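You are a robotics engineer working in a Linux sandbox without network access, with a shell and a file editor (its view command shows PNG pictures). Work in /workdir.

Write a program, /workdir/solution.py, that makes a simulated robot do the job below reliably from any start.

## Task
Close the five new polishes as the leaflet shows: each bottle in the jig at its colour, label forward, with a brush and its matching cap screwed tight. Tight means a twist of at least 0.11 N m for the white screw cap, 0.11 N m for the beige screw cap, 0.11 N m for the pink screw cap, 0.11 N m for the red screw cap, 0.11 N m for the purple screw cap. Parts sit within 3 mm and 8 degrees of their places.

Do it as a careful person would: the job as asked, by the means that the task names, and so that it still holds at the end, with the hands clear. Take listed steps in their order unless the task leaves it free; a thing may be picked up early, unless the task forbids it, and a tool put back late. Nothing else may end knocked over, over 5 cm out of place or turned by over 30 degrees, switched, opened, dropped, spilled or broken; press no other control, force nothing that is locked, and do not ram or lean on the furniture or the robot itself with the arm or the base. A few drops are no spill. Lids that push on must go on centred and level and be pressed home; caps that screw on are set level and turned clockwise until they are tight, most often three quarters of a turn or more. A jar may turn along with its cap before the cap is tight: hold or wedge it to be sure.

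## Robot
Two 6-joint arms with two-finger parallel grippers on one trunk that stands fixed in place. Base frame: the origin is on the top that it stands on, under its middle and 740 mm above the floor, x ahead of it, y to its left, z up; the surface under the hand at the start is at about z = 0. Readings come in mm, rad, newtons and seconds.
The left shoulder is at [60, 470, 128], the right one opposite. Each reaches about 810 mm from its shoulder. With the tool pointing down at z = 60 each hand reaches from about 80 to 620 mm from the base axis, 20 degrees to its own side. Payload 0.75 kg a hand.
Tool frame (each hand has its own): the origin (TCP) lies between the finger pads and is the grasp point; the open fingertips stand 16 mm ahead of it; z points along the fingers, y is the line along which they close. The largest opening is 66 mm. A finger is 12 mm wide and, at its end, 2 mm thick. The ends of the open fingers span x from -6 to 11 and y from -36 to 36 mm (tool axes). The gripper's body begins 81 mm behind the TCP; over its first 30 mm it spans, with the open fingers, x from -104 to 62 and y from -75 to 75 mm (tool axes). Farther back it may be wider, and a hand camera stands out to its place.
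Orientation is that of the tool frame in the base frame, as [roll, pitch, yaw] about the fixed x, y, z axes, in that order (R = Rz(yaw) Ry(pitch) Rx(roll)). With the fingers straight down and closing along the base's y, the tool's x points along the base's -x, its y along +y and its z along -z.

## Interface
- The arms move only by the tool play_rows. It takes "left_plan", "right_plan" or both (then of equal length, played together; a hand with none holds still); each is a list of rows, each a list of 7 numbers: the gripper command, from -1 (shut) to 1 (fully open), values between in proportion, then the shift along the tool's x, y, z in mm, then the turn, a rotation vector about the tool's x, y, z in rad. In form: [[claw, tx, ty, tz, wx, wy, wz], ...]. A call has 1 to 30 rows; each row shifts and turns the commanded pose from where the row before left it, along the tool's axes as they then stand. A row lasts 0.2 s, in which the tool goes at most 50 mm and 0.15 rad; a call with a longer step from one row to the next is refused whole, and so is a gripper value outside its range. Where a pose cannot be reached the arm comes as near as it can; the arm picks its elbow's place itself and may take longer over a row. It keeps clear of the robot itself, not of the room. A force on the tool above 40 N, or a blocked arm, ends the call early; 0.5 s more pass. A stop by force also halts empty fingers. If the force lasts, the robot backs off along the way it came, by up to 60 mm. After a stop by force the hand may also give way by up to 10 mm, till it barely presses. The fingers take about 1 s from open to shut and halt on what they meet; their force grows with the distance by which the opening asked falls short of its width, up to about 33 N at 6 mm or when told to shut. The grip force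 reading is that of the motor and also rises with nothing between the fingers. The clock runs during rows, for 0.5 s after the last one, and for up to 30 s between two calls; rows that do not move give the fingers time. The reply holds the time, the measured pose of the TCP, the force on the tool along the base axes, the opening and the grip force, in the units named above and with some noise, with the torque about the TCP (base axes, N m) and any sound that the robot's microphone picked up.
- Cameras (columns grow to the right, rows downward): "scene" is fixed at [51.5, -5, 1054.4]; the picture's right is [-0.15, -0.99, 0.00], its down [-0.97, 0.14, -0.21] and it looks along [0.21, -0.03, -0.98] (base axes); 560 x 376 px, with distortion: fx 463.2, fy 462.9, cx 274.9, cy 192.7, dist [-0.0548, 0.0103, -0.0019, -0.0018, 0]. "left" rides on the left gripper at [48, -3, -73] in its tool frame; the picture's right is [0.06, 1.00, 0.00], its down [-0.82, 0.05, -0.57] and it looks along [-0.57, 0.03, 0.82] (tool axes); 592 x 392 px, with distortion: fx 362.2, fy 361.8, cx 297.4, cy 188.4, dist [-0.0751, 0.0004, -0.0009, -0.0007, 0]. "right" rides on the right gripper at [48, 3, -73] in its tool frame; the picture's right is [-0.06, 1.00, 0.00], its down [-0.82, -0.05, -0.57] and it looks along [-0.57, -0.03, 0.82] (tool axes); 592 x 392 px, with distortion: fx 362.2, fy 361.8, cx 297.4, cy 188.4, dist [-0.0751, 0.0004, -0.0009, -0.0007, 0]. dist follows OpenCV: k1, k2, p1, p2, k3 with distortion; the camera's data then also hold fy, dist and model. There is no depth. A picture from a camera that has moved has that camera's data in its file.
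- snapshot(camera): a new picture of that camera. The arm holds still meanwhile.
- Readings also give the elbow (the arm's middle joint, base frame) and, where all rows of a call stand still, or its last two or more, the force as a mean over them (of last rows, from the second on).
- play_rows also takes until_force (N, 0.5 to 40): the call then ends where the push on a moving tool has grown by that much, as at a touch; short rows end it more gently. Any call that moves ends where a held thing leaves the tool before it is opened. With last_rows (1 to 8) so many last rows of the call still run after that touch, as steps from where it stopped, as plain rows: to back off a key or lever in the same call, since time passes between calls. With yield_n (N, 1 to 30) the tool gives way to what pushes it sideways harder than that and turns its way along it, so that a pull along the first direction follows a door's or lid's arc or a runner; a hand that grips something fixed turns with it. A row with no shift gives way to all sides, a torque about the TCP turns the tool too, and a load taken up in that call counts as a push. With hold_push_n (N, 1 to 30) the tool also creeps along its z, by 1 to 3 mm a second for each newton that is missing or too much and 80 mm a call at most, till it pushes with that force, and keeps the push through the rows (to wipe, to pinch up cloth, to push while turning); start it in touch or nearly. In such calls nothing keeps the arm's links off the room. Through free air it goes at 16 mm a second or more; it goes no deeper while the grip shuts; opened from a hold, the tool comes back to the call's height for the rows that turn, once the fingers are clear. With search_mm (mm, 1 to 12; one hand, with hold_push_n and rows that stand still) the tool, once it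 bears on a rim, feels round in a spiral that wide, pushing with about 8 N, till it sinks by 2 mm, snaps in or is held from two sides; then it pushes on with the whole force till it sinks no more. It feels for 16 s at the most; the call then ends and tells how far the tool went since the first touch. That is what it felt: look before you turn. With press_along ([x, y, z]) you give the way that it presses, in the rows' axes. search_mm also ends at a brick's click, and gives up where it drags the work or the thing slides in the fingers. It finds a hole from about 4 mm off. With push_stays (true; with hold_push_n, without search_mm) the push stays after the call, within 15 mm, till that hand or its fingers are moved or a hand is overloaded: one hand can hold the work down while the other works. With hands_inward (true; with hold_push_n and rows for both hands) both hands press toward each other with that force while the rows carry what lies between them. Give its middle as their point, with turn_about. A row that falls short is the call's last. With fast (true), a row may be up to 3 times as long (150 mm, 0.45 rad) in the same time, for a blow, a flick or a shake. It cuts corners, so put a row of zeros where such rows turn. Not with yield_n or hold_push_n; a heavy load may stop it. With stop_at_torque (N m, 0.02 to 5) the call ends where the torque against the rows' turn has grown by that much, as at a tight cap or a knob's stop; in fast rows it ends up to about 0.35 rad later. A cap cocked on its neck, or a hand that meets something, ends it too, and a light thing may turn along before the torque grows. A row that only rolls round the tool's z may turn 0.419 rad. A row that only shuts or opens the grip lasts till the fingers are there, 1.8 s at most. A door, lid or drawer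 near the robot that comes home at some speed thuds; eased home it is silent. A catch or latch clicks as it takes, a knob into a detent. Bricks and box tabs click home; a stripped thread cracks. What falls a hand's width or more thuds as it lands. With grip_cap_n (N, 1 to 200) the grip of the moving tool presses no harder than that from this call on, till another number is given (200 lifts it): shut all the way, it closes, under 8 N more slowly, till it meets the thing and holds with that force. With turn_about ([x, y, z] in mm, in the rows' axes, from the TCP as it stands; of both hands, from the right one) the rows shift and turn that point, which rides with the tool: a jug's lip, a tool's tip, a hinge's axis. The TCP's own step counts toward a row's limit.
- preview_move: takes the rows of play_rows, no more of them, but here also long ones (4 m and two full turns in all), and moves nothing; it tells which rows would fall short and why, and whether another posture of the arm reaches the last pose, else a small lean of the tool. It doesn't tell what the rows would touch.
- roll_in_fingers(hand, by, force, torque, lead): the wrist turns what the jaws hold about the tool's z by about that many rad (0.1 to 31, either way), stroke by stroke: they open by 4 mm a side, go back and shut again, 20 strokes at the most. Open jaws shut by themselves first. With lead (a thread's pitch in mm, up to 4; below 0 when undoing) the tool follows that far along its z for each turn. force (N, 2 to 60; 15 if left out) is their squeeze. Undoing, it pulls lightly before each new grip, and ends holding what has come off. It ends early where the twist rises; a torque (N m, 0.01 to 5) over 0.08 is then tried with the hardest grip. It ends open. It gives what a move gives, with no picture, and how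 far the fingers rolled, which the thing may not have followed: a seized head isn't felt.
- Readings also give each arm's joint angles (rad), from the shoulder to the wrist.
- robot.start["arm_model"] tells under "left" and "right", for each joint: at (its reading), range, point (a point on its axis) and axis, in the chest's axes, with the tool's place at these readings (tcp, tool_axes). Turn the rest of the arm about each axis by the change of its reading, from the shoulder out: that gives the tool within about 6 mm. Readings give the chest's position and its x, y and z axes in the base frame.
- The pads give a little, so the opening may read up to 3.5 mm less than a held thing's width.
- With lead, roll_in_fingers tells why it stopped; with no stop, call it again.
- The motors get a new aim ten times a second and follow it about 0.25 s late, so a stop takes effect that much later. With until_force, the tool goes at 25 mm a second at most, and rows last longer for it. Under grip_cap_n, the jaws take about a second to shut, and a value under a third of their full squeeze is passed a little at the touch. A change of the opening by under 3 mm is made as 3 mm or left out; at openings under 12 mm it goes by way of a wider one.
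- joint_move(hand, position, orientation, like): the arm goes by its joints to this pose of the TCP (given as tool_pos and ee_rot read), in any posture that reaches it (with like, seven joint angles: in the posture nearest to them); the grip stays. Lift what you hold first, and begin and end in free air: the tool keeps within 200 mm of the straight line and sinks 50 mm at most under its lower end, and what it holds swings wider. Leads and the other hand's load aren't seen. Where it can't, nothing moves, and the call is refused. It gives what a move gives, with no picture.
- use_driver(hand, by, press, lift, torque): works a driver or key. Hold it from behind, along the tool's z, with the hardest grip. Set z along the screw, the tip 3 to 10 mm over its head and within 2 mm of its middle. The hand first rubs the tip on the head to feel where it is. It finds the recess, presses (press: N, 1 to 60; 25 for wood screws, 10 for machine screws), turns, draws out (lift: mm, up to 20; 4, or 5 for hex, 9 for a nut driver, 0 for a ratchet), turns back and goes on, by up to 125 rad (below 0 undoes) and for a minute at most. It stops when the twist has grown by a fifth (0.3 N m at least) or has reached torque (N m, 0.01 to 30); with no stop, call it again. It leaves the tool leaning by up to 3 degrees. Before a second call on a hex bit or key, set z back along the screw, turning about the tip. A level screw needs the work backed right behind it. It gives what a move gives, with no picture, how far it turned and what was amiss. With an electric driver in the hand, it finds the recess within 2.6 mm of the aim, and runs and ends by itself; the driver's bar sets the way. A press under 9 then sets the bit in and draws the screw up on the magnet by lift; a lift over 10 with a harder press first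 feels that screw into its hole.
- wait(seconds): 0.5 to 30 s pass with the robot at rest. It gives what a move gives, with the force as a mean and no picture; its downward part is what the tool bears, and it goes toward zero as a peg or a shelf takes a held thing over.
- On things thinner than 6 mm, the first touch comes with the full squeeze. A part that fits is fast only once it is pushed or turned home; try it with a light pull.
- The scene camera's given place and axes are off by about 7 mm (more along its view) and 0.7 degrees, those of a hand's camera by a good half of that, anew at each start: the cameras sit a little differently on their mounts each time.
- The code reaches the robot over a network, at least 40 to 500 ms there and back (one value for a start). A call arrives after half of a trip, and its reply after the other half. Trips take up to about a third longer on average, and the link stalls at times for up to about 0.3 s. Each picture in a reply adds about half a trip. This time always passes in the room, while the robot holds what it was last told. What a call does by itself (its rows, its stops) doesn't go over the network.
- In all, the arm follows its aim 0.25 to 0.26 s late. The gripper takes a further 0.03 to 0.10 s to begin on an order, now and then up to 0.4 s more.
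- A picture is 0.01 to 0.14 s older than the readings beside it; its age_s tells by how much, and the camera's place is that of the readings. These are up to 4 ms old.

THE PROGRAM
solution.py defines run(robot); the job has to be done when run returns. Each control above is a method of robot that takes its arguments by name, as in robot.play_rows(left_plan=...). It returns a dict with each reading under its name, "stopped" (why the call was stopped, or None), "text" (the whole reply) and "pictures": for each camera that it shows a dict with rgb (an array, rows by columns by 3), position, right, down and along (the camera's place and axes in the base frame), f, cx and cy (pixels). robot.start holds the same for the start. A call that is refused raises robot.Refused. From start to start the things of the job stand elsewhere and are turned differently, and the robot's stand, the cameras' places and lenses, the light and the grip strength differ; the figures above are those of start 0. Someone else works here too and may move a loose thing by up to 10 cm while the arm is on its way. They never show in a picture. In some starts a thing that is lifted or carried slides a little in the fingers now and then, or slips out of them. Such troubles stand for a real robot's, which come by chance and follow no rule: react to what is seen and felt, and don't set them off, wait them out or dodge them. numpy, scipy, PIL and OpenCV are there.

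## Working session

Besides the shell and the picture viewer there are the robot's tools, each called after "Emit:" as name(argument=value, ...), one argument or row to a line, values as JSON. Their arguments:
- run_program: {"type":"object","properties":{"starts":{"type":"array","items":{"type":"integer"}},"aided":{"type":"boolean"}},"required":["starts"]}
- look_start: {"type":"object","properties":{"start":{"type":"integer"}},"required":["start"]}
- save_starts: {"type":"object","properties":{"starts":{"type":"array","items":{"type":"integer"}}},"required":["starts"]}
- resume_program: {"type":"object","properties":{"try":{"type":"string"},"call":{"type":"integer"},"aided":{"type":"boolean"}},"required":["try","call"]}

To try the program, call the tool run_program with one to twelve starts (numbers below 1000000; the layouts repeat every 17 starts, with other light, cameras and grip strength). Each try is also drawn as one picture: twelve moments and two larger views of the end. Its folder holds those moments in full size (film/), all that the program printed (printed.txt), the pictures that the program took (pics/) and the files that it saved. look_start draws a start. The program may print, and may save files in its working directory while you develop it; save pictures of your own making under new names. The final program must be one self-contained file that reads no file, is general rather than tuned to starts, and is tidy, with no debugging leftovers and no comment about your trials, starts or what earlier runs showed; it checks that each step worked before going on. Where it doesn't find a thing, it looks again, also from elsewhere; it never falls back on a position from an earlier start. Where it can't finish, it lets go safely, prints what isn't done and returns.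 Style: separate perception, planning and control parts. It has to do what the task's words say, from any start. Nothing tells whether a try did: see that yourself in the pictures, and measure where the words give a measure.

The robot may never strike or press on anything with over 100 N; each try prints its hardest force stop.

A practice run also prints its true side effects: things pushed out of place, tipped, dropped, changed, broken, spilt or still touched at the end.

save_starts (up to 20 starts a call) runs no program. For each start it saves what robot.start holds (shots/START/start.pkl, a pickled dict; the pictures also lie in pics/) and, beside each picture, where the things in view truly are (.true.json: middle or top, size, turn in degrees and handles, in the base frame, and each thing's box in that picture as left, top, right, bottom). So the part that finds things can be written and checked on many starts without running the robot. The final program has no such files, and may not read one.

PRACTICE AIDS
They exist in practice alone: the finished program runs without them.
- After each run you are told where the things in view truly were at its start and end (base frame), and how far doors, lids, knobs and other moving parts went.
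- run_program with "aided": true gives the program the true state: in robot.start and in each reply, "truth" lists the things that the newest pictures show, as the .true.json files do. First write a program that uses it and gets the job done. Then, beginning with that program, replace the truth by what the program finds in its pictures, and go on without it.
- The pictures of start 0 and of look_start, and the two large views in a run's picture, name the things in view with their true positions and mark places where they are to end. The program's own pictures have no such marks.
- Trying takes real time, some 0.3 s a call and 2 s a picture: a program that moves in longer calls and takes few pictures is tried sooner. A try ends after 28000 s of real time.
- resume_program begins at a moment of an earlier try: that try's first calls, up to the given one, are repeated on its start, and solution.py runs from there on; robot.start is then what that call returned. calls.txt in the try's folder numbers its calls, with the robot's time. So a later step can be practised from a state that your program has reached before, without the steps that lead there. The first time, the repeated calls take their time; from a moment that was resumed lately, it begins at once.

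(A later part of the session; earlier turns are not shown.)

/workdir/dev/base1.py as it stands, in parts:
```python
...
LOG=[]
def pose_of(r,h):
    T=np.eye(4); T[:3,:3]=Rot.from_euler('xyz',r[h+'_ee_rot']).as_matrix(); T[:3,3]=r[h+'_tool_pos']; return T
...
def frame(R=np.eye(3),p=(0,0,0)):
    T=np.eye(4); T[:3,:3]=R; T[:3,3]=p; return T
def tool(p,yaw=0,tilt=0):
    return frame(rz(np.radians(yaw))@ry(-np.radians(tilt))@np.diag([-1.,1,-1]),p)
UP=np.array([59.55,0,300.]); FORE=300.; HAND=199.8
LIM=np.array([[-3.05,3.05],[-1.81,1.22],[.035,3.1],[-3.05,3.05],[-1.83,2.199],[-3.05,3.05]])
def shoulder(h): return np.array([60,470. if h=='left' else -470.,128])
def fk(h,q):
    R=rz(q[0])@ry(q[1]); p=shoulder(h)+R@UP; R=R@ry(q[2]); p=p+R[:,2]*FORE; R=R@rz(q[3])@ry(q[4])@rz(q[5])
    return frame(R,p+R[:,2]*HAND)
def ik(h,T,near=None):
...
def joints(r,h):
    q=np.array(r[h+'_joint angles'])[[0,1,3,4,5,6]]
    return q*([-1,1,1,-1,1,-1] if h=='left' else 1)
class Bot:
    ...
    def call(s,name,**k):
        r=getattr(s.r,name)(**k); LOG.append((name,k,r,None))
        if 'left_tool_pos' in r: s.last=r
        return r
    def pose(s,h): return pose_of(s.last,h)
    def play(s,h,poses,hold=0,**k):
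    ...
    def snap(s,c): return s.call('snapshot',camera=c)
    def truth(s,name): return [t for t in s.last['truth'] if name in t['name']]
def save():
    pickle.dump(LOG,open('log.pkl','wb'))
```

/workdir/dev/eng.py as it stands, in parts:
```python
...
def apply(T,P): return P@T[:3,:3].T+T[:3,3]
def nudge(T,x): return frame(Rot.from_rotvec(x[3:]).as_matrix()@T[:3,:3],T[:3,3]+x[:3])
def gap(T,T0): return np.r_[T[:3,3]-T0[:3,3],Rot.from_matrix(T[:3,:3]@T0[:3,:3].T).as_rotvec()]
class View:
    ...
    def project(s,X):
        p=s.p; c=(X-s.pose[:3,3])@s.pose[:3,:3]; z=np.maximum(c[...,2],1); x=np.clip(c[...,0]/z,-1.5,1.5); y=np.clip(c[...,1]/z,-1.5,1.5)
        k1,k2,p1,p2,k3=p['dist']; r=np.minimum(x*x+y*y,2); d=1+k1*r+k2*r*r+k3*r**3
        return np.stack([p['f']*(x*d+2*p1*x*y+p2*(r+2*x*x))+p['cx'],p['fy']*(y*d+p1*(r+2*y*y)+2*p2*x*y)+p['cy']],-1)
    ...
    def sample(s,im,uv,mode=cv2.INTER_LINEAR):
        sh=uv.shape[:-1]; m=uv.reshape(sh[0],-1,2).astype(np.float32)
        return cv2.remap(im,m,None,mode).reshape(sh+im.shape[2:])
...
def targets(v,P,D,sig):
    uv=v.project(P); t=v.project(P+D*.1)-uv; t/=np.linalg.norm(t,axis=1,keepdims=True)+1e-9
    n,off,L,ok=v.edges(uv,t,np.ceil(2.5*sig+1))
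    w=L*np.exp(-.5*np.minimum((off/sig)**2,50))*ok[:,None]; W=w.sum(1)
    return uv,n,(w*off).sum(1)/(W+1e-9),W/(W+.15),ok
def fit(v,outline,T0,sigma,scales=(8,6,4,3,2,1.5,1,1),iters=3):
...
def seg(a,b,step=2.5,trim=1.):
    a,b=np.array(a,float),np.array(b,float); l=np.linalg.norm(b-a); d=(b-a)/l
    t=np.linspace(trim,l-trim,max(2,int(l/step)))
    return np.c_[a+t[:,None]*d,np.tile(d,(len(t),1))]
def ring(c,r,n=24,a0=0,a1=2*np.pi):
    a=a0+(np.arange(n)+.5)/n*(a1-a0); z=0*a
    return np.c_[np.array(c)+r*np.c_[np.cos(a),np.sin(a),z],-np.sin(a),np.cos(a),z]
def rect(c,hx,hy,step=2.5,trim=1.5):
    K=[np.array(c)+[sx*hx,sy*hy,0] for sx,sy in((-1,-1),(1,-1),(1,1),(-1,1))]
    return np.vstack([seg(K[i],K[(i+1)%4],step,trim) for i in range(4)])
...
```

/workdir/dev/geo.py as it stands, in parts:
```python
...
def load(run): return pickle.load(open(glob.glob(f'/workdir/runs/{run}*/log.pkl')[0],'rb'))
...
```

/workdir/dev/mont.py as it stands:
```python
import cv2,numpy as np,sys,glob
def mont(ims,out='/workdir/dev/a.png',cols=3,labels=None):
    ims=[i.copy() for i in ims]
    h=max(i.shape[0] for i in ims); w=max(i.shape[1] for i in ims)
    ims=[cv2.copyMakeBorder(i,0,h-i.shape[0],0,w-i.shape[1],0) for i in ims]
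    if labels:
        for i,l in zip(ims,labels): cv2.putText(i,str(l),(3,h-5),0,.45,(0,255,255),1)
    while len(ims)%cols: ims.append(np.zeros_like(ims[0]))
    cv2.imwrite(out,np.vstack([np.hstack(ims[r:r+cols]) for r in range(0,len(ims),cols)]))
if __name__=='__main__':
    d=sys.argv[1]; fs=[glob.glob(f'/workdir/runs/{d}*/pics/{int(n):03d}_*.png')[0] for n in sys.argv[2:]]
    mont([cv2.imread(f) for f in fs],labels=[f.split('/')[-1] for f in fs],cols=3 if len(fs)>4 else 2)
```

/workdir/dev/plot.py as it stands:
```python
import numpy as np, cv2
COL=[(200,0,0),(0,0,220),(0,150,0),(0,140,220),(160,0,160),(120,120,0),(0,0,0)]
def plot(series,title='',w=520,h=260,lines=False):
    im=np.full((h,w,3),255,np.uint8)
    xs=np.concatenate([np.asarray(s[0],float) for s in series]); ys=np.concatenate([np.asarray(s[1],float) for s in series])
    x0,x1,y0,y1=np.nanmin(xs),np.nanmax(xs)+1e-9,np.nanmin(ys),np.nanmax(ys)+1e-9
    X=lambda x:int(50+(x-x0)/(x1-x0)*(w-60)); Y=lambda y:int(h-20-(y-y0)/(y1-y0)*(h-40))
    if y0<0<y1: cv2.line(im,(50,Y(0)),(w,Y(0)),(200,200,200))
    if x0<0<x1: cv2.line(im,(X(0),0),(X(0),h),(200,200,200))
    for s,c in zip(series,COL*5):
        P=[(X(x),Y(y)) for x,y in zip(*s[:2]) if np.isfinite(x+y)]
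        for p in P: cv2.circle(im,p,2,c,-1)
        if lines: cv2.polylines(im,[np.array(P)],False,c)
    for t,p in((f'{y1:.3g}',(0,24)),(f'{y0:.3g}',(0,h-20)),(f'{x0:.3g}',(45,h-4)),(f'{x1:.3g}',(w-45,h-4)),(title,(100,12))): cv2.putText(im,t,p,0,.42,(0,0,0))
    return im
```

View /workdir/dev/a.png

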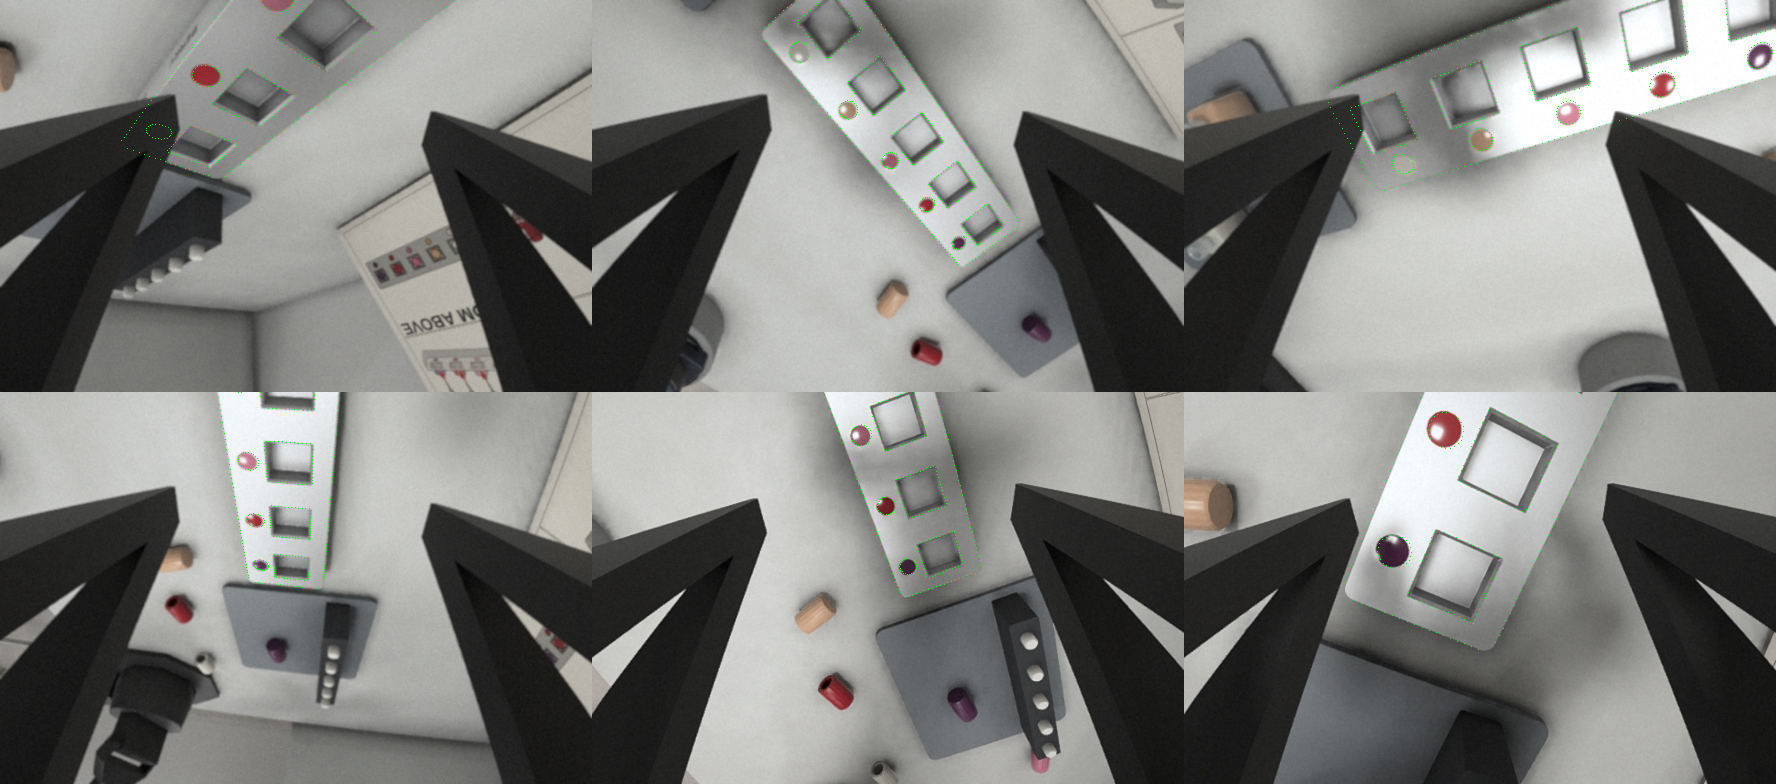

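```bash
cd /workdir/dev; cat > t6.py <<'EOF'
from eng import *
import pickle
from plot import plot
from mont import mont
np.set_printoptions(precision=2,suppress=True,linewidth=170)
O=pickle.load(open('jigfits.pkl','rb'))
def jig(g):
    pitch,py,ho,dy,dr,dz,hx,hy=g
    E=[np.vstack([seg([-hx,s*hy,24],[hx,s*hy,24],4.01,6)[:60] for s in(-1,1)]+[seg([s*hx,-36,24],[s*hx,36,24],4,6) for s in(-1,1)])]
    for i in range(5):
        x=(i-2)*pitch; R=rect([0,0,0],16,16); R[:,:2]*=ho/16; R[:,:3]+=[x,py,24]
        E+=[R,ring([x,dy,24+dz],dr)]
    E=np.vstack(E); return E[:,:3],E[:,3:]
g=np.array([54,6,16,-22,7,.3,135,36.])
V=[]
for o in O:
    v=View(o['p']); v.free=o['free']; V.append(v)
for it in range(4):
    A=np.zeros((8,8)); b=np.zeros(8); P,D=jig(g)
    for o,v in zip(O,V):
        T,H,q,n=fit(v,lambda e:(P,D),o['T'],[20,20,20,.1,.1,.1],(1,.8),2); o['T']=T; o['H']=H
        uv,n,d,w,ok=targets(v,apply(T,P),D@T[:3,:3].T,.8)
        J=np.stack([((v.project(apply(T,jig(g+e*.01)[0]))-uv)*n).sum(1)/.01 for e in np.eye(8)]+[((v.project(apply(nudge(T,e*1e-3),P))-uv)*n).sum(1)/1e-3 for e in np.eye(6)],1)
        HH=(J.T*w)@J; bb=(J.T*w)@d; K=HH[:8,8:]@np.linalg.inv(HH[8:,8:]+np.eye(6)*1e-3)
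        A+=HH[:8,:8]-K@HH[8:,:8]; b+=bb[:8]-K@bb[8:]
    A[0,0]+=1e9; g=g+1.5*np.linalg.solve(A,b); print(g,np.sqrt(np.average(d*d,weights=w)))
pickle.dump(O,open('jigfits.pkl','wb'))
ims=[]
for o,v in list(zip(O,V)):
    e=apply(np.linalg.inv(o['T']),v.pose[:3,3])
    if o['h']=='right' and e[2]<175 and len(ims)<6:
        best=max(range(5),key=lambda i:-np.linalg.norm(v.project(apply(o['T'],np.array([(i-2)*54,0,24.])))-[296,140]))
        X,Y=np.meshgrid(np.arange(-28,28,.1)+(best-2)*54,np.arange(28,-32,-.1))
        im=v.sample(v.rgb,v.project(apply(o['T'],np.dstack([X,Y,X*0+24]))),cv2.INTER_CUBIC)[...,::-1].copy()
        for k in(14,15,16,17): cv2.line(im,(280+k*10,0),(280+k*10,30),(0,0,255)); cv2.line(im,(280-k*10,0),(280-k*10,30),(0,0,255))
        ims.append(im); print(e-[(best-2)*54,6,24])
mont(ims)
EOF
time python3 t6.py
cat > t7.py <<'EOF'
from base1 import *
from eng import *
from scipy.optimize import least_squares
O=pickle.load(open('jigfits.pkl','rb'))
def chain(h,q):
    R=np.eye(3); p=shoulder(h).astype(float); F=[]
    for i,(f,ax) in enumerate(((rz,2),(ry,1),(ry,1),(rz,2),(ry,1),(rz,2))):
        F.append((p.copy(),R[:,ax].copy())); R=R@f(q[i])
        if i==1: p=p+R@UP
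        if i==2: p=p+R[:,2]*FORE
    return F,frame(R,p+R[:,2]*HAND)
def grav(h,q):
    F,T=chain(h,q); M=[(.8,(F[1][0]+F[2][0])*.5,1),(.7,(F[2][0]+F[4][0])*.5,2),(.8,T[:3,3]-T[:3,2]*110,5)]
    return np.array([sum(np.cross((c-p)/1000,[0,0,-9.81*m])@a for m,c,k in M if k>=i) for i,(p,a) in enumerate(F)])
for run in('004_start0','004_start5','004_start9'):
  for h in('left','right'):
    D=[o for o in O if o['run']==run and o['h']==h]
    M=np.linalg.inv(pose_of(D[0]['last'],h))@D[0]['cam']
    for o in D: o['q']=ik(h,o['cam']@np.linalg.inv(M)); o['true']=o['TJ']@np.linalg.inv(o['T'])@o['cam']
    D=[o for o in D if o['q'] is not None]
    for o in D: o['g']=grav(h,o['q'])
    def pred(x,o): 
        return nudge(fk(h,o['q']+x[:6]+x[12:18]*o['g']),np.r_[x[18:21],0,0,0])@frame(Rot.from_rotvec(x[21:24]).as_matrix(),[0,0,0])@M@frame(Rot.from_rotvec(x[9:12]).as_matrix(),x[6:9])
    def res(x,sg,raw=False):
        E=np.array([gap(pred(x,o)@np.linalg.inv(o['true'])@o['TJ']@frame(p=[0,0,24]),o['TJ']@frame(p=[0,0,24])) for o in D])
        if raw: return E*[1,1,1,57.3,57.3,57.3]
        return np.r_[(E/[.5,.5,.7,.004,.004,.003]).ravel(),x/sg]
    print(run,h,'raw',np.sqrt((res(np.zeros(24),1,True)**2).mean(0)))
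    for name,sg in(('joints+cam',np.r_[[.05]*6,[4]*3,[.01]*3,[1e-7]*6,[1e-5]*3,[1e-7]*3]),('+grav',np.r_[[.05]*6,[4]*3,[.01]*3,[.02]*6,[1e-5]*3,[1e-7]*3]),('+base+toolrot',np.r_[[.05]*6,[4]*3,[.01]*3,[.02]*6,[5]*3,[.05]*3])):
        x=least_squares(res,np.zeros(24),args=(sg,),x_scale=sg,loss='soft_l1').x
        print('  ',name,np.sqrt((res(x,sg,True)**2).mean(0)),'dq',x[:6]*57.3,'cam',x[6:9],x[9:12]*57.3,*(('k',x[12:18]*57.3) if name!='joints+cam' else ()),*(('base',x[18:21],x[21:]*57.3) if 'base' in name else ()))
EOF
time python3 t7.py
```

```text
[ 54.     6.    16.01 -23.38   6.65   0.36 134.7   35.83] 0.5784063640816973
[ 54.     6.    16.01 -22.93   6.84   0.33 134.79  35.88] 0.358406383307514
[ 54.     6.    16.01 -23.09   6.77   0.35 134.76  35.87] 0.2772721431884825
[ 54.     6.    16.01 -23.02   6.8    0.34 134.77  35.87] 0.2807793064964416
[ 76.2  -11.04 138.75]
[  -0.62 -107.22  140.1 ]
[ 42.07  62.12 134.97]
[125.67 -91.63 145.88]
[ 146.95 -132.43  136.94]
[  5.93  -3.35 135.75]
004_start0 left raw [11.61  4.8   5.34  1.69  3.68  1.02]
   joints+cam [0.43 0.49 0.68 0.25 0.87 0.06] dq [-1.41  0.53 -0.53  3.94 -0.11 -2.21] cam [-0.64  3.77  3.49] [ 0.16 -0.28 -0.28]
   +grav [0.36 0.23 0.32 0.26 0.87 0.06] dq [-1.41  1.1   0.01  3.94 -0.08 -2.2 ] cam [-0.56  3.88  3.03] [ 0.12 -0.28 -0.28] k [ 0.   -0.07 -0.19 -0.49  0.44 -0.  ]
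   +base+toolrot [0.25 0.2  0.28 0.23 0.88 0.06] dq [-1.2   0.43  0.3   3.93 -0.17 -1.03] cam [-0.79  3.07  3.63] [-0.07 -0.01 -0.04] k [-0.   -0.02 -0.13 -0.04  0.32  0.  ] base [-0.94 -2.51  0.45] [ 0.39  0.13 -1.03]
004_start0 right raw [6.29 6.47 4.02 1.36 1.79 3.17]
   joints+cam [0.36 0.38 0.72 0.29 0.55 0.08] dq [-0.6  -0.17  0.4   2.06 -0.31  2.45] cam [1.33 3.52 4.22] [-0.13 -0.17 -0.05]
   +grav [0.28 0.28 0.5  0.25 0.55 0.08] dq [-0.6  -0.83  0.84  2.05 -0.3   2.44] cam [1.28 2.86 5.37] [-0.11 -0.15 -0.04] k [ 0.    0.07 -0.11  0.59  0.28  0.  ]
   +base+toolrot [0.19 0.19 0.5  0.23 0.53 0.08] dq [-0.6   0.04 -0.1   2.05 -0.32  1.24] cam [0.93 3.27 5.06] [-0.08 -0.    0.04] k [ 0.    0.01  0.01  0.04  0.36 -0.  ] base [-1.26 -2.26  0.47] [0.15 0.02 1.24]
004_start5 left raw [4.58 4.6  2.47 0.35 1.23 0.48]
   joints+cam [0.19 0.18 0.43 0.2  0.98 0.06] dq [-0.16 -0.12  0.17  0.35 -0.15 -0.63] cam [ 3.77  3.47 -0.14] [-0.14  0.31  0.11]
   +grav [0.19 0.19 0.36 0.19 0.97 0.06] dq [-0.16 -0.19  0.77  0.35 -0.14 -0.63] cam [ 3.75  3.51 -0.16] [-0.14  0.32  0.11] k [ 0.    0.01 -0.19 -0.03  0.1   0.  ]
   +base+toolrot [0.19 0.18 0.37 0.19 0.96 0.06] dq [-0.12 -0.35  0.85  0.36 -0.11 -0.31] cam [ 4.09  3.75 -0.39] [-0.09  0.11 -0.  ] k [-0.    0.02 -0.19 -0.05  0.05 -0.  ] base [-0.04 -0.5  -0.71] [-0.24 -0.04 -0.31]
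004_start5 right raw [3.61 3.58 4.19 0.22 0.47 0.26]
   joints+cam [0.15 0.21 0.38 0.15 0.25 0.06] dq [ 0.16  0.13 -0.05 -0.38  0.02  0.37] cam [-3.52  0.3   4.48] [-0.23  0.11  0.15]
   +grav [0.16 0.21 0.37 0.15 0.24 0.06] dq [ 0.16  0.21 -0.13 -0.38  0.05  0.37] cam [-3.52  0.08  4.73] [-0.23  0.11  0.16] k [ 0.   -0.01  0.02  0.13  0.07 -0.  ]
   +base+toolrot [0.15 0.21 0.37 0.16 0.24 0.06] dq [ 0.2   0.14 -0.05 -0.37  0.06  0.21] cam [-3.22  0.43  4.66] [-0.03 -0.08  0.01] k [ 0.   -0.01  0.01  0.13  0.06 -0.  ] base [ 0.48  0.01 -0.22] [-0.23 -0.22  0.21]
004_start9 left raw [4.7  3.75 3.07 0.92 0.79 1.58]
   joints+cam [0.43 0.35 0.42 0.21 0.34 0.1 ] dq [ 0.08 -0.33  0.49 -0.63 -0.8   1.83] cam [-0.33 -3.93 -4.57] [-0.38  0.07  0.14]
   +grav [0.44 0.34 0.25 0.21 0.33 0.1 ] dq [ 0.06 -0.65  0.28 -0.59 -0.84  1.81] cam [-0.3  -3.9  -4.44] [-0.35  0.06  0.13] k [ 0.    0.04  0.08  0.   -0.08 -0.  ]
   +base+toolrot [0.16 0.18 0.27 0.16 0.29 0.07] dq [ 0.61 -0.19  0.23 -0.55 -0.82  1.16] cam [ 0.11 -3.29 -4.53] [ 0.07 -0.02  0.04] k [-0.    0.01  0.01 -0.16  0.02 -0.  ] base [-5.28 -1.58  0.63] [-0.1  -0.43  1.16]
004_start9 right raw [4.06 4.66 3.31 1.14 0.66 1.07]
   joints+cam [0.43 0.32 0.58 0.26 0.39 0.06] dq [ 0.07  0.02  0.25  0.64 -0.78  1.18] cam [-0.02  1.12 -4.98] [0.04 0.49 0.38]
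   +grav [0.33 0.21 0.42 0.23 0.39 0.06] dq [ 0.05 -0.54  0.22  0.67 -0.83  1.16] cam [ 0.11  0.72 -4.27] [0.04 0.45 0.35] k [ 0.    0.06  0.04  0.47 -0.15 -0.  ]
   +base+toolrot [0.2  0.17 0.4  0.22 0.37 0.06] dq [ 0.09  0.02 -0.11  0.65 -0.68  0.61] cam [ 0.72  1.47 -5.51] [-0.04  0.03  0.03] k [-0.    0.02 -0.01 -0.13 -0.18  0.  ] base [-0.5  -1.6  -1.92] [-0.58  0.07  0.61]
real	0m11.610s
user	0m11.400s
sys	0m0.506s

real	0m13.985s
user	0m14.061s
sys	0m0.088s
```

View /workdir/dev/a.png

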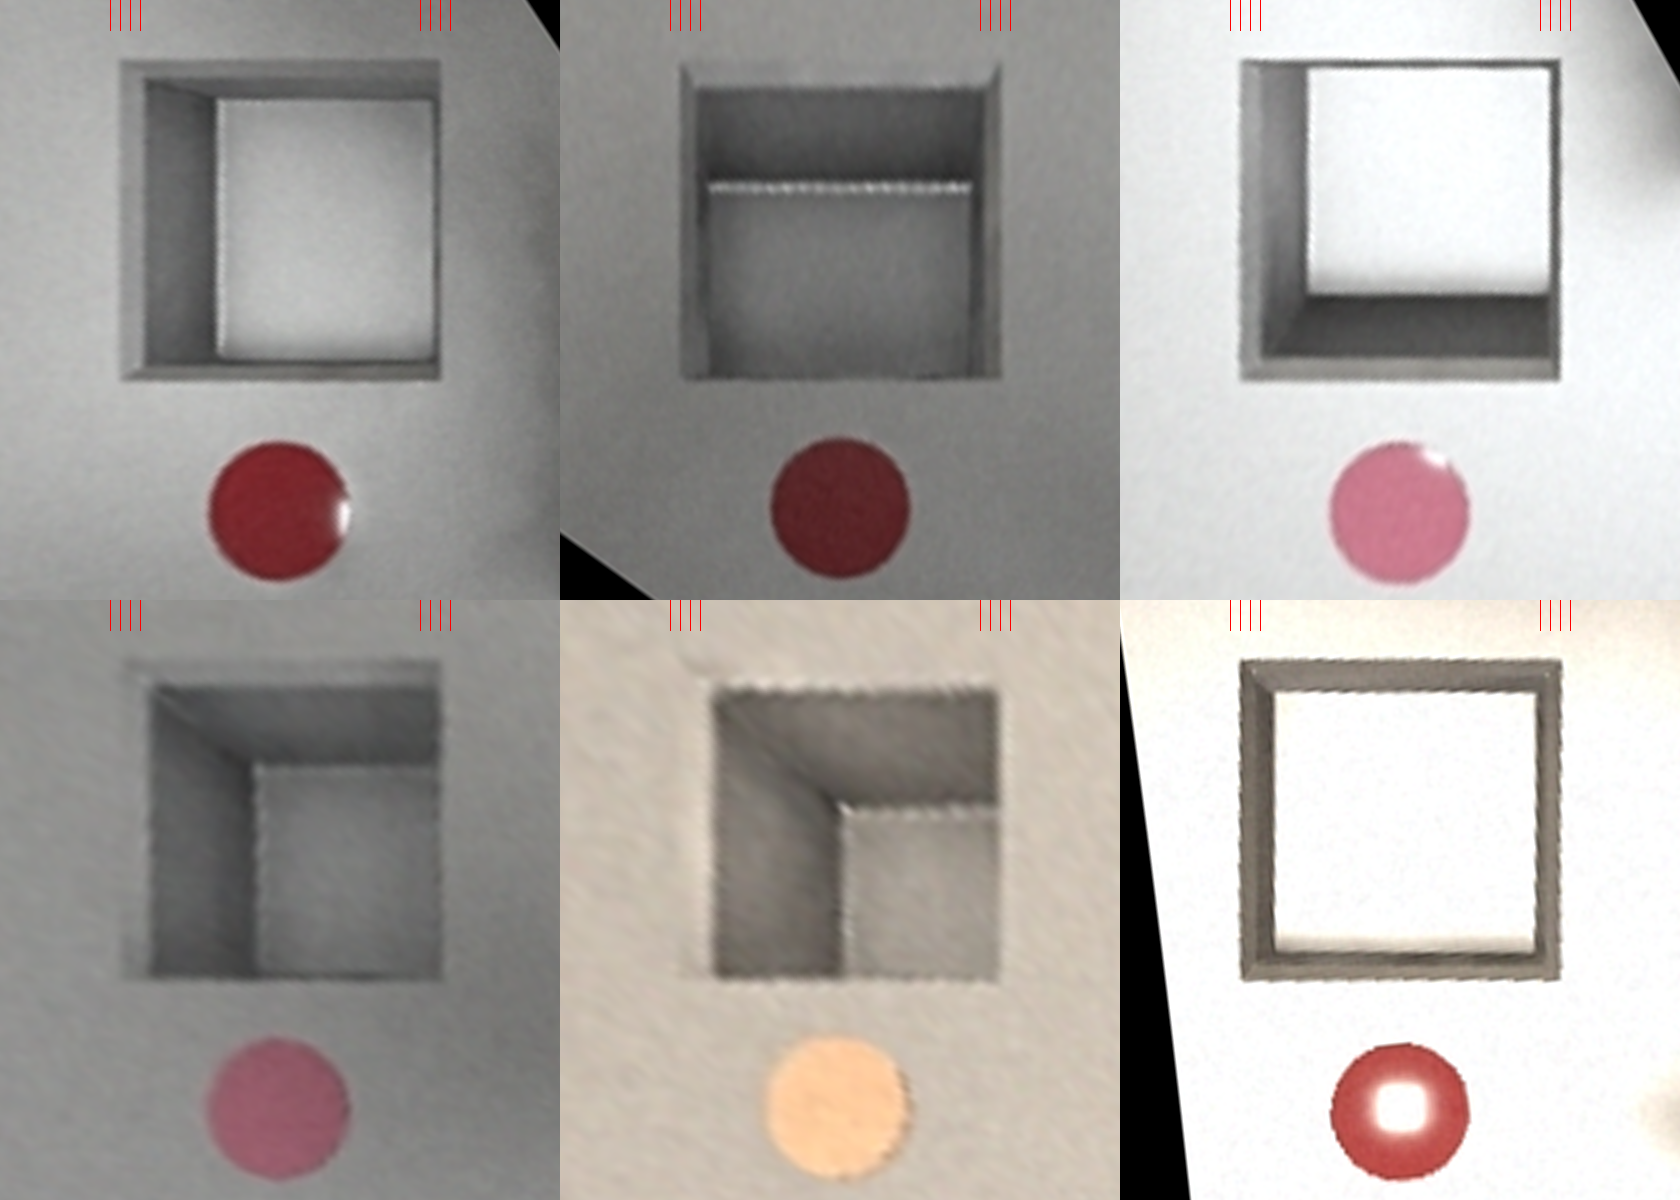

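```bash
cd /workdir/dev; cat >> t7.py <<'EOF'
    sg=np.r_[[.05]*6,[4]*3,[.01]*3,[1e-7]*6,[1e-5]*3,[1e-7]*3]
    x=least_squares(res,np.zeros(24),args=(sg,),x_scale=sg,loss='soft_l1').x
    CAL.setdefault(run[9:],{})[h]=(x[:6].round(5).tolist(),(M@frame(Rot.from_rotvec(x[9:12]).as_matrix(),x[6:9])).round(5).tolist())
open('cal_saved.py','w').write('CAL='+repr(CAL)+'\n')
EOF
sed -i 's/^O=pickle/CAL={}\nO=pickle/; s/^    for name,sg in(.*$/    for name,sg in ():/' t7.py; python3 t7.py >/dev/null
cat > ctl1.py <<'EOF'
SLACK=np.array([.003,.0115,.0075,.003,.0025,.003])
def ik_any(h,T):
    global LIM
    old=LIM; LIM=LIM+[-.3,.3]
    try: return ik(h,T)
    finally: LIM=old
class Arm:
    def __init__(s,b,h,cal):
        s.b=b; s.h=h; s.dq=np.array(cal[0]); s.grip=1.; s.aim=s.q.copy()
    @property
    def q(s):
        q=ik_any(s.h,pose_of(s.b.last,s.h)); j=joints(s.b.last,s.h)
        return q if q is not None and np.abs(q-j).max()<.02 else j
    @property
    def pose(s): return fk(s.h,s.q+s.dq)
    def solve(s,T):
        q=ik(s.h,T)
        if q is None: raise ValueError(f'unreachable {T[:3,3]} {T[:3,2]}')
        return q-s.dq
    def run(s,Q,hold=0,free=True,**k):
        prev=s.q; start=prev; aims=[s.aim]; lag=np.clip(s.aim-prev,-SLACK,SLACK)
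        for q in Q:
            d=q-prev; lag=np.where(np.abs(d)>3e-4,np.sign(d)*SLACK*.85,lag); aims.append(q+lag); prev=np.where(np.abs(d)>3e-4,q,prev)
        P=[fk(s.h,a) for a in aims]; s.b.grip[s.h]=s.grip
        r=s.b.play(s.h,P,hold,**k); s.aim=aims[-1]
        if r['stopped']: s.aim=s.q
        elif free: s.aim=s.q+np.clip(s.aim-s.q,-SLACK,SLACK)
        return r
    def go(s,T,step=30,ang=.11,**k):
        A=s.pose; qa=s.q; qb=s.solve(T)
        Rs=[fk(s.h,qa+(qb-qa)*t)[:3,:3] for t in np.linspace(0,1,21)]
        turn=max(Rot.from_matrix(a.T@b).magnitude() for a,b in zip(Rs,Rs[1:]))*20
        n=int(max(1,np.ceil(np.linalg.norm(T[:3,3]-A[:3,3])/step),np.ceil(turn/ang)))
        Q=[s.solve(frame(fk(s.h,qa+(qb-qa)*t+s.dq)[:3,:3],A[:3,3]*(1-t)+T[:3,3]*t)) for t in np.linspace(0,1,n+1)[1:]]
        return s.run(Q,**k)
    def err(s,T):
        M=s.pose; return np.r_[M[:3,3]-T[:3,3],Rot.from_matrix(M[:3,:3]@T[:3,:3].T).as_rotvec(degrees=True)]
    def settle(s,T,tol=.6,n=5):
        out=[]
        for i in range(n):
            s.go(T,hold=1); e=s.err(T); out.append(round(float(np.linalg.norm(e[:3])),1))
            if np.linalg.norm(e[:3])<tol: break
        say('settle',out,e)
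    def jaw(s,w,**k):
        s.grip=float(np.clip(w/33-1,-1,1)); r=s.b.jaw(s.h,s.grip,**k); r=s.b.call('wait',seconds=.5)
        say('jaw',w,r[s.h+'_opening'],r[s.h+'_grasp_force']); return r
    def status(s,tag,T=None):
        r=s.b.last; say(tag,'pos',s.pose[:3,3],'err',s.err(T) if T is not None else '','F',r[s.h+'_force'],'M',r[s.h+'_moment'],'op',r[s.h+'_opening'],r['stopped'],[l for l in r['text'].split('\n') if not l.startswith(('left','right','t:','chest'))])
OUT=open('out.txt','w')
def say(*a): print(f'[{len(LOG)}]',*a,file=OUT,flush=True)
def up(T,d): U=T.copy(); U[2,3]+=d; return U
def show(b,name,near=None):
    b.snap('scene')
    for t in b.truth(name) if 'truth' not in LOG[-1][2] else [t for t in LOG[-1][2]['truth'] if name in t['name']]:
        if near is None or np.linalg.norm(np.array(t['centre'][:2])-near[:2])<30: say('  truth',t['name'],t['centre'],t['yaw'],t['tilt'])
EOF
cat > e1.py <<'EOF'
def run(robot):
    b=Bot(robot); L=Arm(b,'left',CAL['0']['left']); R=Arm(b,'right',CAL['0']['right'])
    try:
        R.go(tool([280,-330,200],20))
        for name,pos,yaw,py in (('pink bottle',(299,327),-11,0),('beige bottle',(346,206),-90,54)):
            head=yaw+90-90
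            G=tool([*pos,44],head)
            L.go(up(G,80)); b.snap('left'); L.jaw(46); L.settle(up(G,40)); b.snap('left'); L.go(G,step=8,hold=1); L.status('at grasp',G); L.settle(G); b.snap('left')
            L.jaw(0); L.status('gripped',G); b.snap('left'); L.go(up(G,70),step=12,hold=1); L.status('lifted'); b.snap('left'); show(b,name)
            P=tool([306,py,46],-90)
            L.go(up(P,70)); b.snap('left'); L.settle(up(P,20)); b.snap('left'); show(b,name)
            for dz in (14,10,6,2,0,-2,-4):
                L.go(up(P,dz),step=4,hold=2,free=dz>2); L.status(f'down {dz}',up(P,dz))
            b.snap('left'); L.jaw(42); L.status('released'); L.go(up(P,60),step=12); b.snap('left'); show(b,name); show(b,'jig')
        L.go(tool([280,330,200],-20))
        for by,py,tilt in ((-194,0,0),(-231,54,30)):
            G=tool([353,by,63+8],60,tilt)
            if tilt: G[:3,3]=np.array([353,by,58])-G[:3,2]*12
            R.go(up(G,60)); b.snap('right'); R.jaw(26); R.settle(up(G,25)); b.snap('right'); R.go(G,step=5,hold=1); R.settle(G); b.snap('right')
            R.jaw(0); R.status('gripped',G); b.snap('right'); R.go(up(G,70),step=8,hold=1); R.status('lifted'); b.snap('right'); show(b,'brush',np.array([353,by]))
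            P=G.copy(); P[:3,3]+=[306-353,py-by,8]
            R.go(up(P,62)); b.snap('right'); R.settle(up(P,46)); b.snap('right'); show(b,'brush',P[:3,3])
            for dz in (35,20,10,6,3,0,-2,-4,-6):
                R.go(up(P,dz),step=4,hold=2,free=dz>4); R.status(f'down {dz}',up(P,dz))
                if dz in(35,10): b.snap('right')
            b.snap('right'); R.jaw(26); R.status('released'); R.go(up(P,60),step=12); b.snap('right'); show(b,'brush',np.array([306,py]))
        R.jaw(66)
        for hd in (0,60,120):
            R.go(tool([306-40*np.cos(np.radians(hd)),-40*np.sin(np.radians(hd)),110],hd,25),hold=2); b.snap('right')
    finally: save()
EOF
cat base1.py cal_saved.py ctl1.py e1.py > ../solution.py
```

```text
(no output)
```

Emit:
run_program(
  starts=[0],
  aided=true,
)

```text
start 0: the program ran to its end; ended at 235 s after 194 calls; force stops 0; side effects: none; picture: runs/005_start0/film.png
truly, at the start (base frame, mm): capping jig middle [300.0, 0.0, 12.0], turned -90.0 degrees; square white bottle middle [274.0, 268.0, 34.0], turned -90.0 degrees; polish brush middle [353.0, -194.0, 38.0], turned -90.0 degrees; square beige bottle middle [346.0, 206.0, 34.0], turned -90.0 degrees; polish brush middle [353.0, -231.0, 38.0], turned -90.0 degrees; square pink bottle middle [299.0, 327.0, 34.0], turned -11.0 degrees; polish brush middle [353.0, -268.0, 38.0], turned -90.0 degrees; square red bottle middle [322.0, 264.0, 34.0], turned -15.0 degrees; polish brush middle [353.0, -305.0, 38.0], turned -90.0 degrees; square purple bottle middle [274.0, 206.0, 34.0], turned -90.0 degrees; polish brush middle [353.0, -342.0, 38.0], turned -90.0 degrees; white screw cap middle [167.0, -364.0, 11.0], turned 11.0 degrees; beige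 screw cap middle [185.0, -128.0, 11.0], turned 110.0 degrees; pink screw cap middle [354.0, -421.0, 11.0], turned 170.0 degrees; red screw cap middle [166.0, -220.0, 11.0], turned 17.0 degrees; purple screw cap middle [283.0, -280.0, 19.0], turned 10.0 degrees
truly, at the end (base frame, mm): capping jig middle [300.0, 0.0, 12.0], turned -90.0 degrees; square white bottle middle [274.0, 268.0, 34.0], turned -90.0 degrees; polish brush middle [305.0, -9.0, 46.0], turned -74.0 degrees; square beige bottle middle [307.0, 55.0, 36.0], turned -90.0 degrees; polish brush middle [307.0, 55.0, 46.0], turned -92.0 degrees; square pink bottle middle [306.0, 8.0, 39.0], turned -90.0 degrees; square red bottle middle [322.0, 264.0, 34.0], turned -15.0 degrees; square purple bottle middle [274.0, 206.0, 34.0], turned -90.0 degrees; white screw cap middle [167.0, -364.0, 11.0], turned 11.0 degrees; beige screw cap middle [185.0, -128.0, 11.0], turned 110.0 degrees; pink screw cap middle [354.0, -421.0, 11.0], turned 170.0 degrees; red screw cap middle [166.0, -220.0, 11.0], turned 17.0 degrees; purple screw cap middle [281.0, -283.0, 19.0], turned 11.0 degrees; bottle board middle [310.0, 268.0, 4.0], turned -90.0 degrees; cap board middle [307.0, -270.0, 27.0], turned -90.0 degrees; polish batch leaflet middle [578.0, 39.0, 133.0], turned -79.0 degrees
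```

```bash
cd /workdir; cut -c1-200 runs/005_start0/out.txt | sed 's/  */ /g; s/ None \[\]//'; ls runs/005_start0/pics | grep png | grep -v scene | tr '\n' ' '
```

```text
[6] jaw 46 45.9 0.1
[10] settle [1.2, 0.9, 1.2, 0.3] [ 0.27 0.13 -0.16 0.1 -0.14 -0.03]
[12] at grasp pos [299.05 327.07 43.34] err [ 0.05 0.07 -0.66 0.11 0.07 0.05] F [1.3, -0.1, 4.3] M [0.11, 0.15, -0.02] op 45.9
[15] settle [1.1, 1.1, 0.5] [-0.26 -0.43 0.14 -0.03 -0.04 0.34]
[18] jaw 0 27.3 33.4
[18] gripped pos [300.06 326.89 44.19] err [ 1.06 -0.11 0.19 0.06 -0.37 0.67] F [-2.1, 1.5, 1.4] M [0.04, 0.15, 0.01] op 27.3
[20] lifted pos [298.1 328.43 112.83] err F [0.8, -0.5, -5.0] M [-0.08, -0.15, -0.01] op 27.3
[22] truth square pink bottle [298.0, 327.0, 102.0] -11.0 0
[29] settle [1.6, 8.0, 7.7, 3.0, 1.6] [ 0.66 0.28 1.44 0.08 -0.13 -0.08]
[31] truth square pink bottle [307.0, -2.0, 58.0] -90.0 0
[32] down 14 pos [306.28 0.25 61.14] err [ 0.28 0.25 1.14 -0.34 -0.27 -0.08] F [-0.5, 0.1, -0.8] M [-0.05, -0.08, 0.03] op 27.3
[33] down 10 pos [305.88 -0.04 60.23] err [-0.12 -0.04 4.23 -0.22 -0.22 -0.08] F [-3.2, 6.1, -0.1] M [0.11, 0.01, -0.02] op 27.3
[34] down 6 pos [306.5 -1.14 59.18] err [ 0.5 -1.14 7.18 -0.73 -0.2 -0.06] F [-0.1, 0.4, 11.6] M [0.1, 0.13, -0.06] op 27.3
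[35] down 2 pos [306.74 -2.28 58.99] err [ 0.74 -2.28 10.99 -1.27 -0.47 0.01] F [-1.7, 1.2, 16.9] M [-0.08, 0.21, 0.0] op 27.3
[36] down 0 pos [306.63 -2.5 58.91] err [ 0.63 -2.5 12.91 -1.35 -0.59 0.23] F [-0.6, 1.5, 20.1] M [0.15, 0.29, -0.05] op 27.3
[37] down -2 pos [306.9 -3.21 58.7 ] err [ 0.9 -3.21 14.7 -1.58 -0.64 0.22] F [-0.6, 1.1, 23.1] M [0.16, 0.23, -0.01] op 27.3
[38] down -4 pos [306.79 -3.32 58.62] err [ 0.79 -3.32 16.62 -1.64 -0.75 0.21] F [-5.9, 9.7, 19.9] M [-0.16, 0.04, 0.06] op 27.3
[41] jaw 42 42.0 0.0
[41] released pos [304.63 0.01 39.23] err F [-1.4, -0.3, 7.2] M [0.05, -0.12, 0.03] op 42.0
[44] truth square pink bottle [305.0, 8.0, 35.0] -90.0 59
[45] truth capping jig [300.0, 0.0, 12.0] -90.0 0
[49] jaw 46 46.2 0.1
[54] settle [4.1, 1.4, 0.6, 1.3, 1.6] [-0.55 0.36 -1.43 0.08 0.05 -0.06]
[56] at grasp pos [345.33 205.56 44.03] err [-0.67 -0.44 0.03 -0.08 0.09 -0.24] F [0.6, -0.8, 2.1] M [0.17, 0.09, -0.07] op 46.2
[58] settle [0.7, 0.5] [ 0.37 0.01 -0.32 0.13 -0.1 -0.12]
[61] jaw 0 27.3 32.5
[61] gripped pos [347.08 206.19 44.31] err [ 1.08 0.19 0.31 0.13 -0.27 -0.23] F [0.9, -1.4, 0.3] M [0.02, 0.05, -0.01] op 27.3
[63] lifted pos [345.26 207.48 111.69] err F [-0.3, 0.4, -4.6] M [-0.14, -0.18, 0.01] op 27.3
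[65] truth square beige bottle [344.0, 207.0, 101.0] -89.0 0
[72] settle [3.0, 2.7, 1.3, 0.9, 0.9] [ 0.37 0.17 -0.81 -0.01 -0.05 0.19]
[74] truth square beige bottle [306.0, 54.0, 55.0] -90.0 0
[75] down 14 pos [305.6 54.51 58.91] err [-0.4 0.51 -1.09 0.08 0.33 -0.32] F [0.9, -1.3, 2.2] M [0.17, 0.08, -0.03] op 27.3
[76] down 10 pos [305.64 54.28 54.92] err [-0.36 0.28 -1.08 -0.01 0.22 -0.03] F [1.0, -1.7, 2.8] M [0.14, 0.09, -0.02] op 27.3
[77] down 6 pos [305.92 54.64 49.75] err [-0.08 0.64 -2.25 0.27 0.11 -0.17] F [-0.7, 0.3, 1.0] M [-0.03, 0.04, 0.01] op 27.3
[78] down 2 pos [305.59 54.6 47.27] err [-0.41 0.6 -0.73 0.22 -0.01 0.43] F [1.3, -0.8, 2.1] M [0.13, 0.13, -0.03] op 27.3
[79] down 0 pos [305.55 54.4 45.76] err [-0.45 0.4 -0.24 0.11 0. 0.29] F [0.7, -1.7, 7.3] M [0.25, 0.01, 0.0] op 27.3
[80] down -2 pos [305.84 53.98 45.67] err [-0.16 -0.02 1.67 0.05 -0.11 0.29] F [0.3, -1.4, 12.4] M [0.43, -0.03, 0.05] op 27.3
[81] down -4 pos [306.32 53.65 45.59] err [ 0.32 -0.35 3.59 -0.07 -0.28 0.28] F [-0.4, 0.9, 12.8] M [0.42, -0.04, 0.05] op 27.3
[84] jaw 42 42.3 0.0
[84] released pos [305.97 54.58 40.44] err F [0.8, -1.2, 1.9] M [0.1, 0.04, -0.06] op 42.3
[87] truth square beige bottle [306.0, 54.0, 36.0] -90.0 0
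[88] truth capping jig [300.0, 0.0, 12.0] -90.0 0
[93] jaw 26 26.1 0.1
[98] settle [1.0, 3.3, 3.0, 1.8, 0.4] [ 0.01 -0.04 0.38 0.01 -0.05 0.06]
[105] settle [0.8, 0.9, 0.6, 1.7, 1.5] [-0.37 -0.35 -1.43 0.06 0.12 -0.38]
[108] jaw 0 10.2 33.2
[108] gripped pos [ 352.62 -193.47 70.65] err [-0.38 0.53 -0.35 0.06 -0.13 -0.37] F [-0.1, 0.3, 0.6] M [0.11, -0.05, 0.01] op 10.2
[110] lifted pos [ 352.4 -194.73 138.77] err F [-0.3, 0.7, -5.4] M [0.09, -0.14, 0.0] op 10.2
[112] truth polish brush [353.0, -194.0, 108.0] -90.0 0
[119] settle [2.3, 4.2, 3.1, 2.1, 1.5] [-0.44 -0.08 -1.41 -0.2 -0.07 0.05]
[121] truth polish brush [306.0, 0.0, 91.0] -90.0 0
[122] down 35 pos [306.45 -0.91 114.93] err [ 0.45 -0.91 0.93 0.27 0.07 -0.15] F [2.0, 4.1, 2.4] M [-0.17, -0.03, 0.0] op 10.2
[124] down 20 pos [308.46 0.83 105.49] err [ 2.46 0.83 6.49 0.51 -0.45 -0.22] F [3.4, 4.9, 10.6] M [-0.22, 0.2, -0.02] op 10.2
[125] down 10 pos [305.23 -1.54 85.72] err [-0.77 -1.54 -3.28 -0.15 0.02 -0.09] F [1.3, 1.8, 2.6] M [-0.16, 0.03, 0.02] op 10.2
[127] down 6 pos [305.34 -1.13 81.24] err [-0.66 -1.13 -3.76 -0.5 0.32 0.09] F [-5.1, -8.6, -0.9] M [0.09, -0.13, -0.03] op 10.2
[128] down 3 pos [306.44 -1.75 78.33] err [ 0.44 -1.75 -3.67 -0.38 0.2 -0.28] F [5.2, 8.9, 3.1] M [-0.25, 0.06, 0.04] op 9.9
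[129] down 0 pos [306.44 -0.87 78.2 ] err [ 0.44 -0.87 -0.8 -0.26 -0.19 -0.18] F [2.3, 5.4, 1.1] M [-0.2, 0.09, -0.02] op 9.9
[130] down -2 pos [307.58 0.42 77.33] err [ 1.58 0.42 0.33 0.3 -0.23 -0.15] F [1.6, 0.8, 6.5] M [0.09, -0.11, 0.01] op 9.9
[131] down -4 pos [307.58 0.52 77.04] err [ 1.58 0.52 2.04 0.43 -0.23 -0.21] F [4.7, 7.8, 10.5] M [-0.22, 0.07, -0.06] op 9.9
[132] down -6 pos [308. 1.7 76.15] err [ 2. 1.7 3.15 0.92 -0.42 -0.13] F [4.5, 8.2, 12.2] M [-0.15, 0.1, 0.0] op 9.9
[135] jaw 26 25.8 0.1
[135] released pos [309.68 -1.29 72.64] err F [1.8, -0.9, 7.1] M [0.08, 0.04, 0.01] op 25.8
[138] truth polish brush [305.0, -9.0, 46.0] -74.0 33
[142] jaw 26 26.1 0.1
[147] settle [1.1, 3.1, 1.6, 0.7, 0.9] [-0.85 0.29 -0.08 -0.08 -0.04 0.04]
[154] settle [2.6, 2.5, 2.5, 2.2, 1.9] [ 0.82 0.35 1.73 0.07 -0.07 -0.27]
[157] jaw 0 10.2 33.3
[157] gripped pos [ 348.46 -234.91 70.06] err [-1.54 1.29 1.66 0.15 -0.07 0.78] F [1.9, 3.3, 9.1] M [0.0, 0.07, 0.04] op 10.2
[159] lifted pos [ 345.09 -237.22 134.53] err F [0.0, -0.3, -4.1] M [0.11, -0.11, -0.07] op 10.2
[161] truth polish brush [349.0, -234.0, 102.0] -91.0 1
[168] settle [3.4, 4.7, 4.7, 2.9, 0.9] [-0.37 0.71 0.32 0.11 -0.03 -0.06]
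[170] truth polish brush [306.0, 54.0, 90.0] -92.0 1
[171] down 35 pos [303.77 50.23 119.04] err [ 0.77 1.42 7.64 0.7 -0.55 0.33] F [0.3, 1.1, 3.2] M [-0.18, 0.03, -0.01] op 10.2
[173] down 20 pos [304.21 48.16 97.54] err [ 1.21 -0.64 1.15 -0.02 -0.29 -0.18] F [0.6, 1.6, 2.5] M [-0.2, 0.05, 0.02] op 10.2
[174] down 10 pos [302.51 49.81 87.98] err [-0.49 1. 1.59 -0.11 -0.09 -0.01] F [0.2, 0.6, 2.5] M [-0.2, 0.0, -0.04] op 10.2
[176] down 6 pos [301.91 49.35 82.31] err [-1.09 0.54 -0.08 0.08 -0.09 0.11] F [-0.3, 1.2, 2.6] M [-0.17, -0.01, 0.04] op 10.2
[177] down 3 pos [302.57 49.32 79.24] err [-0.43 0.51 -0.15 0.23 -0.06 0.15] F [-0.1, 1.2, 3.7] M [-0.15, 0.06, -0.03] op 10.2
[178] down 0 pos [303.02 50.49 79.14] err [ 0.02 1.69 2.75 0.54 -0.22 0.14] F [0.1, 0.4, 6.6] M [-0.21, 0.08, -0.02] op 10.2
[179] down -2 pos [303.36 50.97 78.94] err [ 0.36 2.17 4.55 0.82 -0.3 0.04] F [0.2, 2.2, 9.4] M [-0.15, 0.12, 0.0] op 10.2
[180] down -4 pos [303.5 50.95 78.75] err [ 0.5 2.14 6.36 1.1 -0.38 0.05] F [-0.3, 1.6, 12.6] M [-0.13, 0.14, -0.01] op 10.2
[181] down -6 pos [303.82 51.04 78.86] err [ 0.82 2.24 8.47 1.2 -0.44 0.16] F [-1.0, -1.8, 11.2] M [-0.05, 0.1, -0.05] op 10.2
[184] jaw 26 26.1 0.1
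[184] released pos [302.8 48.75 69.01] err F [0.3, 0.4, 1.7] M [0.05, -0.04, 0.01] op 26.1
[187] truth polish brush [307.0, 55.0, 46.0] -92.0 0
[189] jaw 66 66.0 0.0
000_left.png 000_right.png 003_left.png 012_left.png 018_left.png 021_left.png 024_left.png 027_left.png 034_left.png 045_left.png 050_left.png 054_left.png 064_left.png 068_left.png 072_left.png 074_left.png 077_left.png 084_left.png 094_left.png 099_left.png 105_right.png 114_right.png 122_right.png 126_right.png 128_right.png 131_right.png 138_right.png 141_right.png 144_right.png 152_right.png 157_right.png 160_right.png 169_right.png 177_right.png 180_right.png 182_right.png 185_right.png 191_right.png 194_right.png 197_right.png 205_right.png 209_right.png 214_right.png 216_right.png 219_right.png 
```

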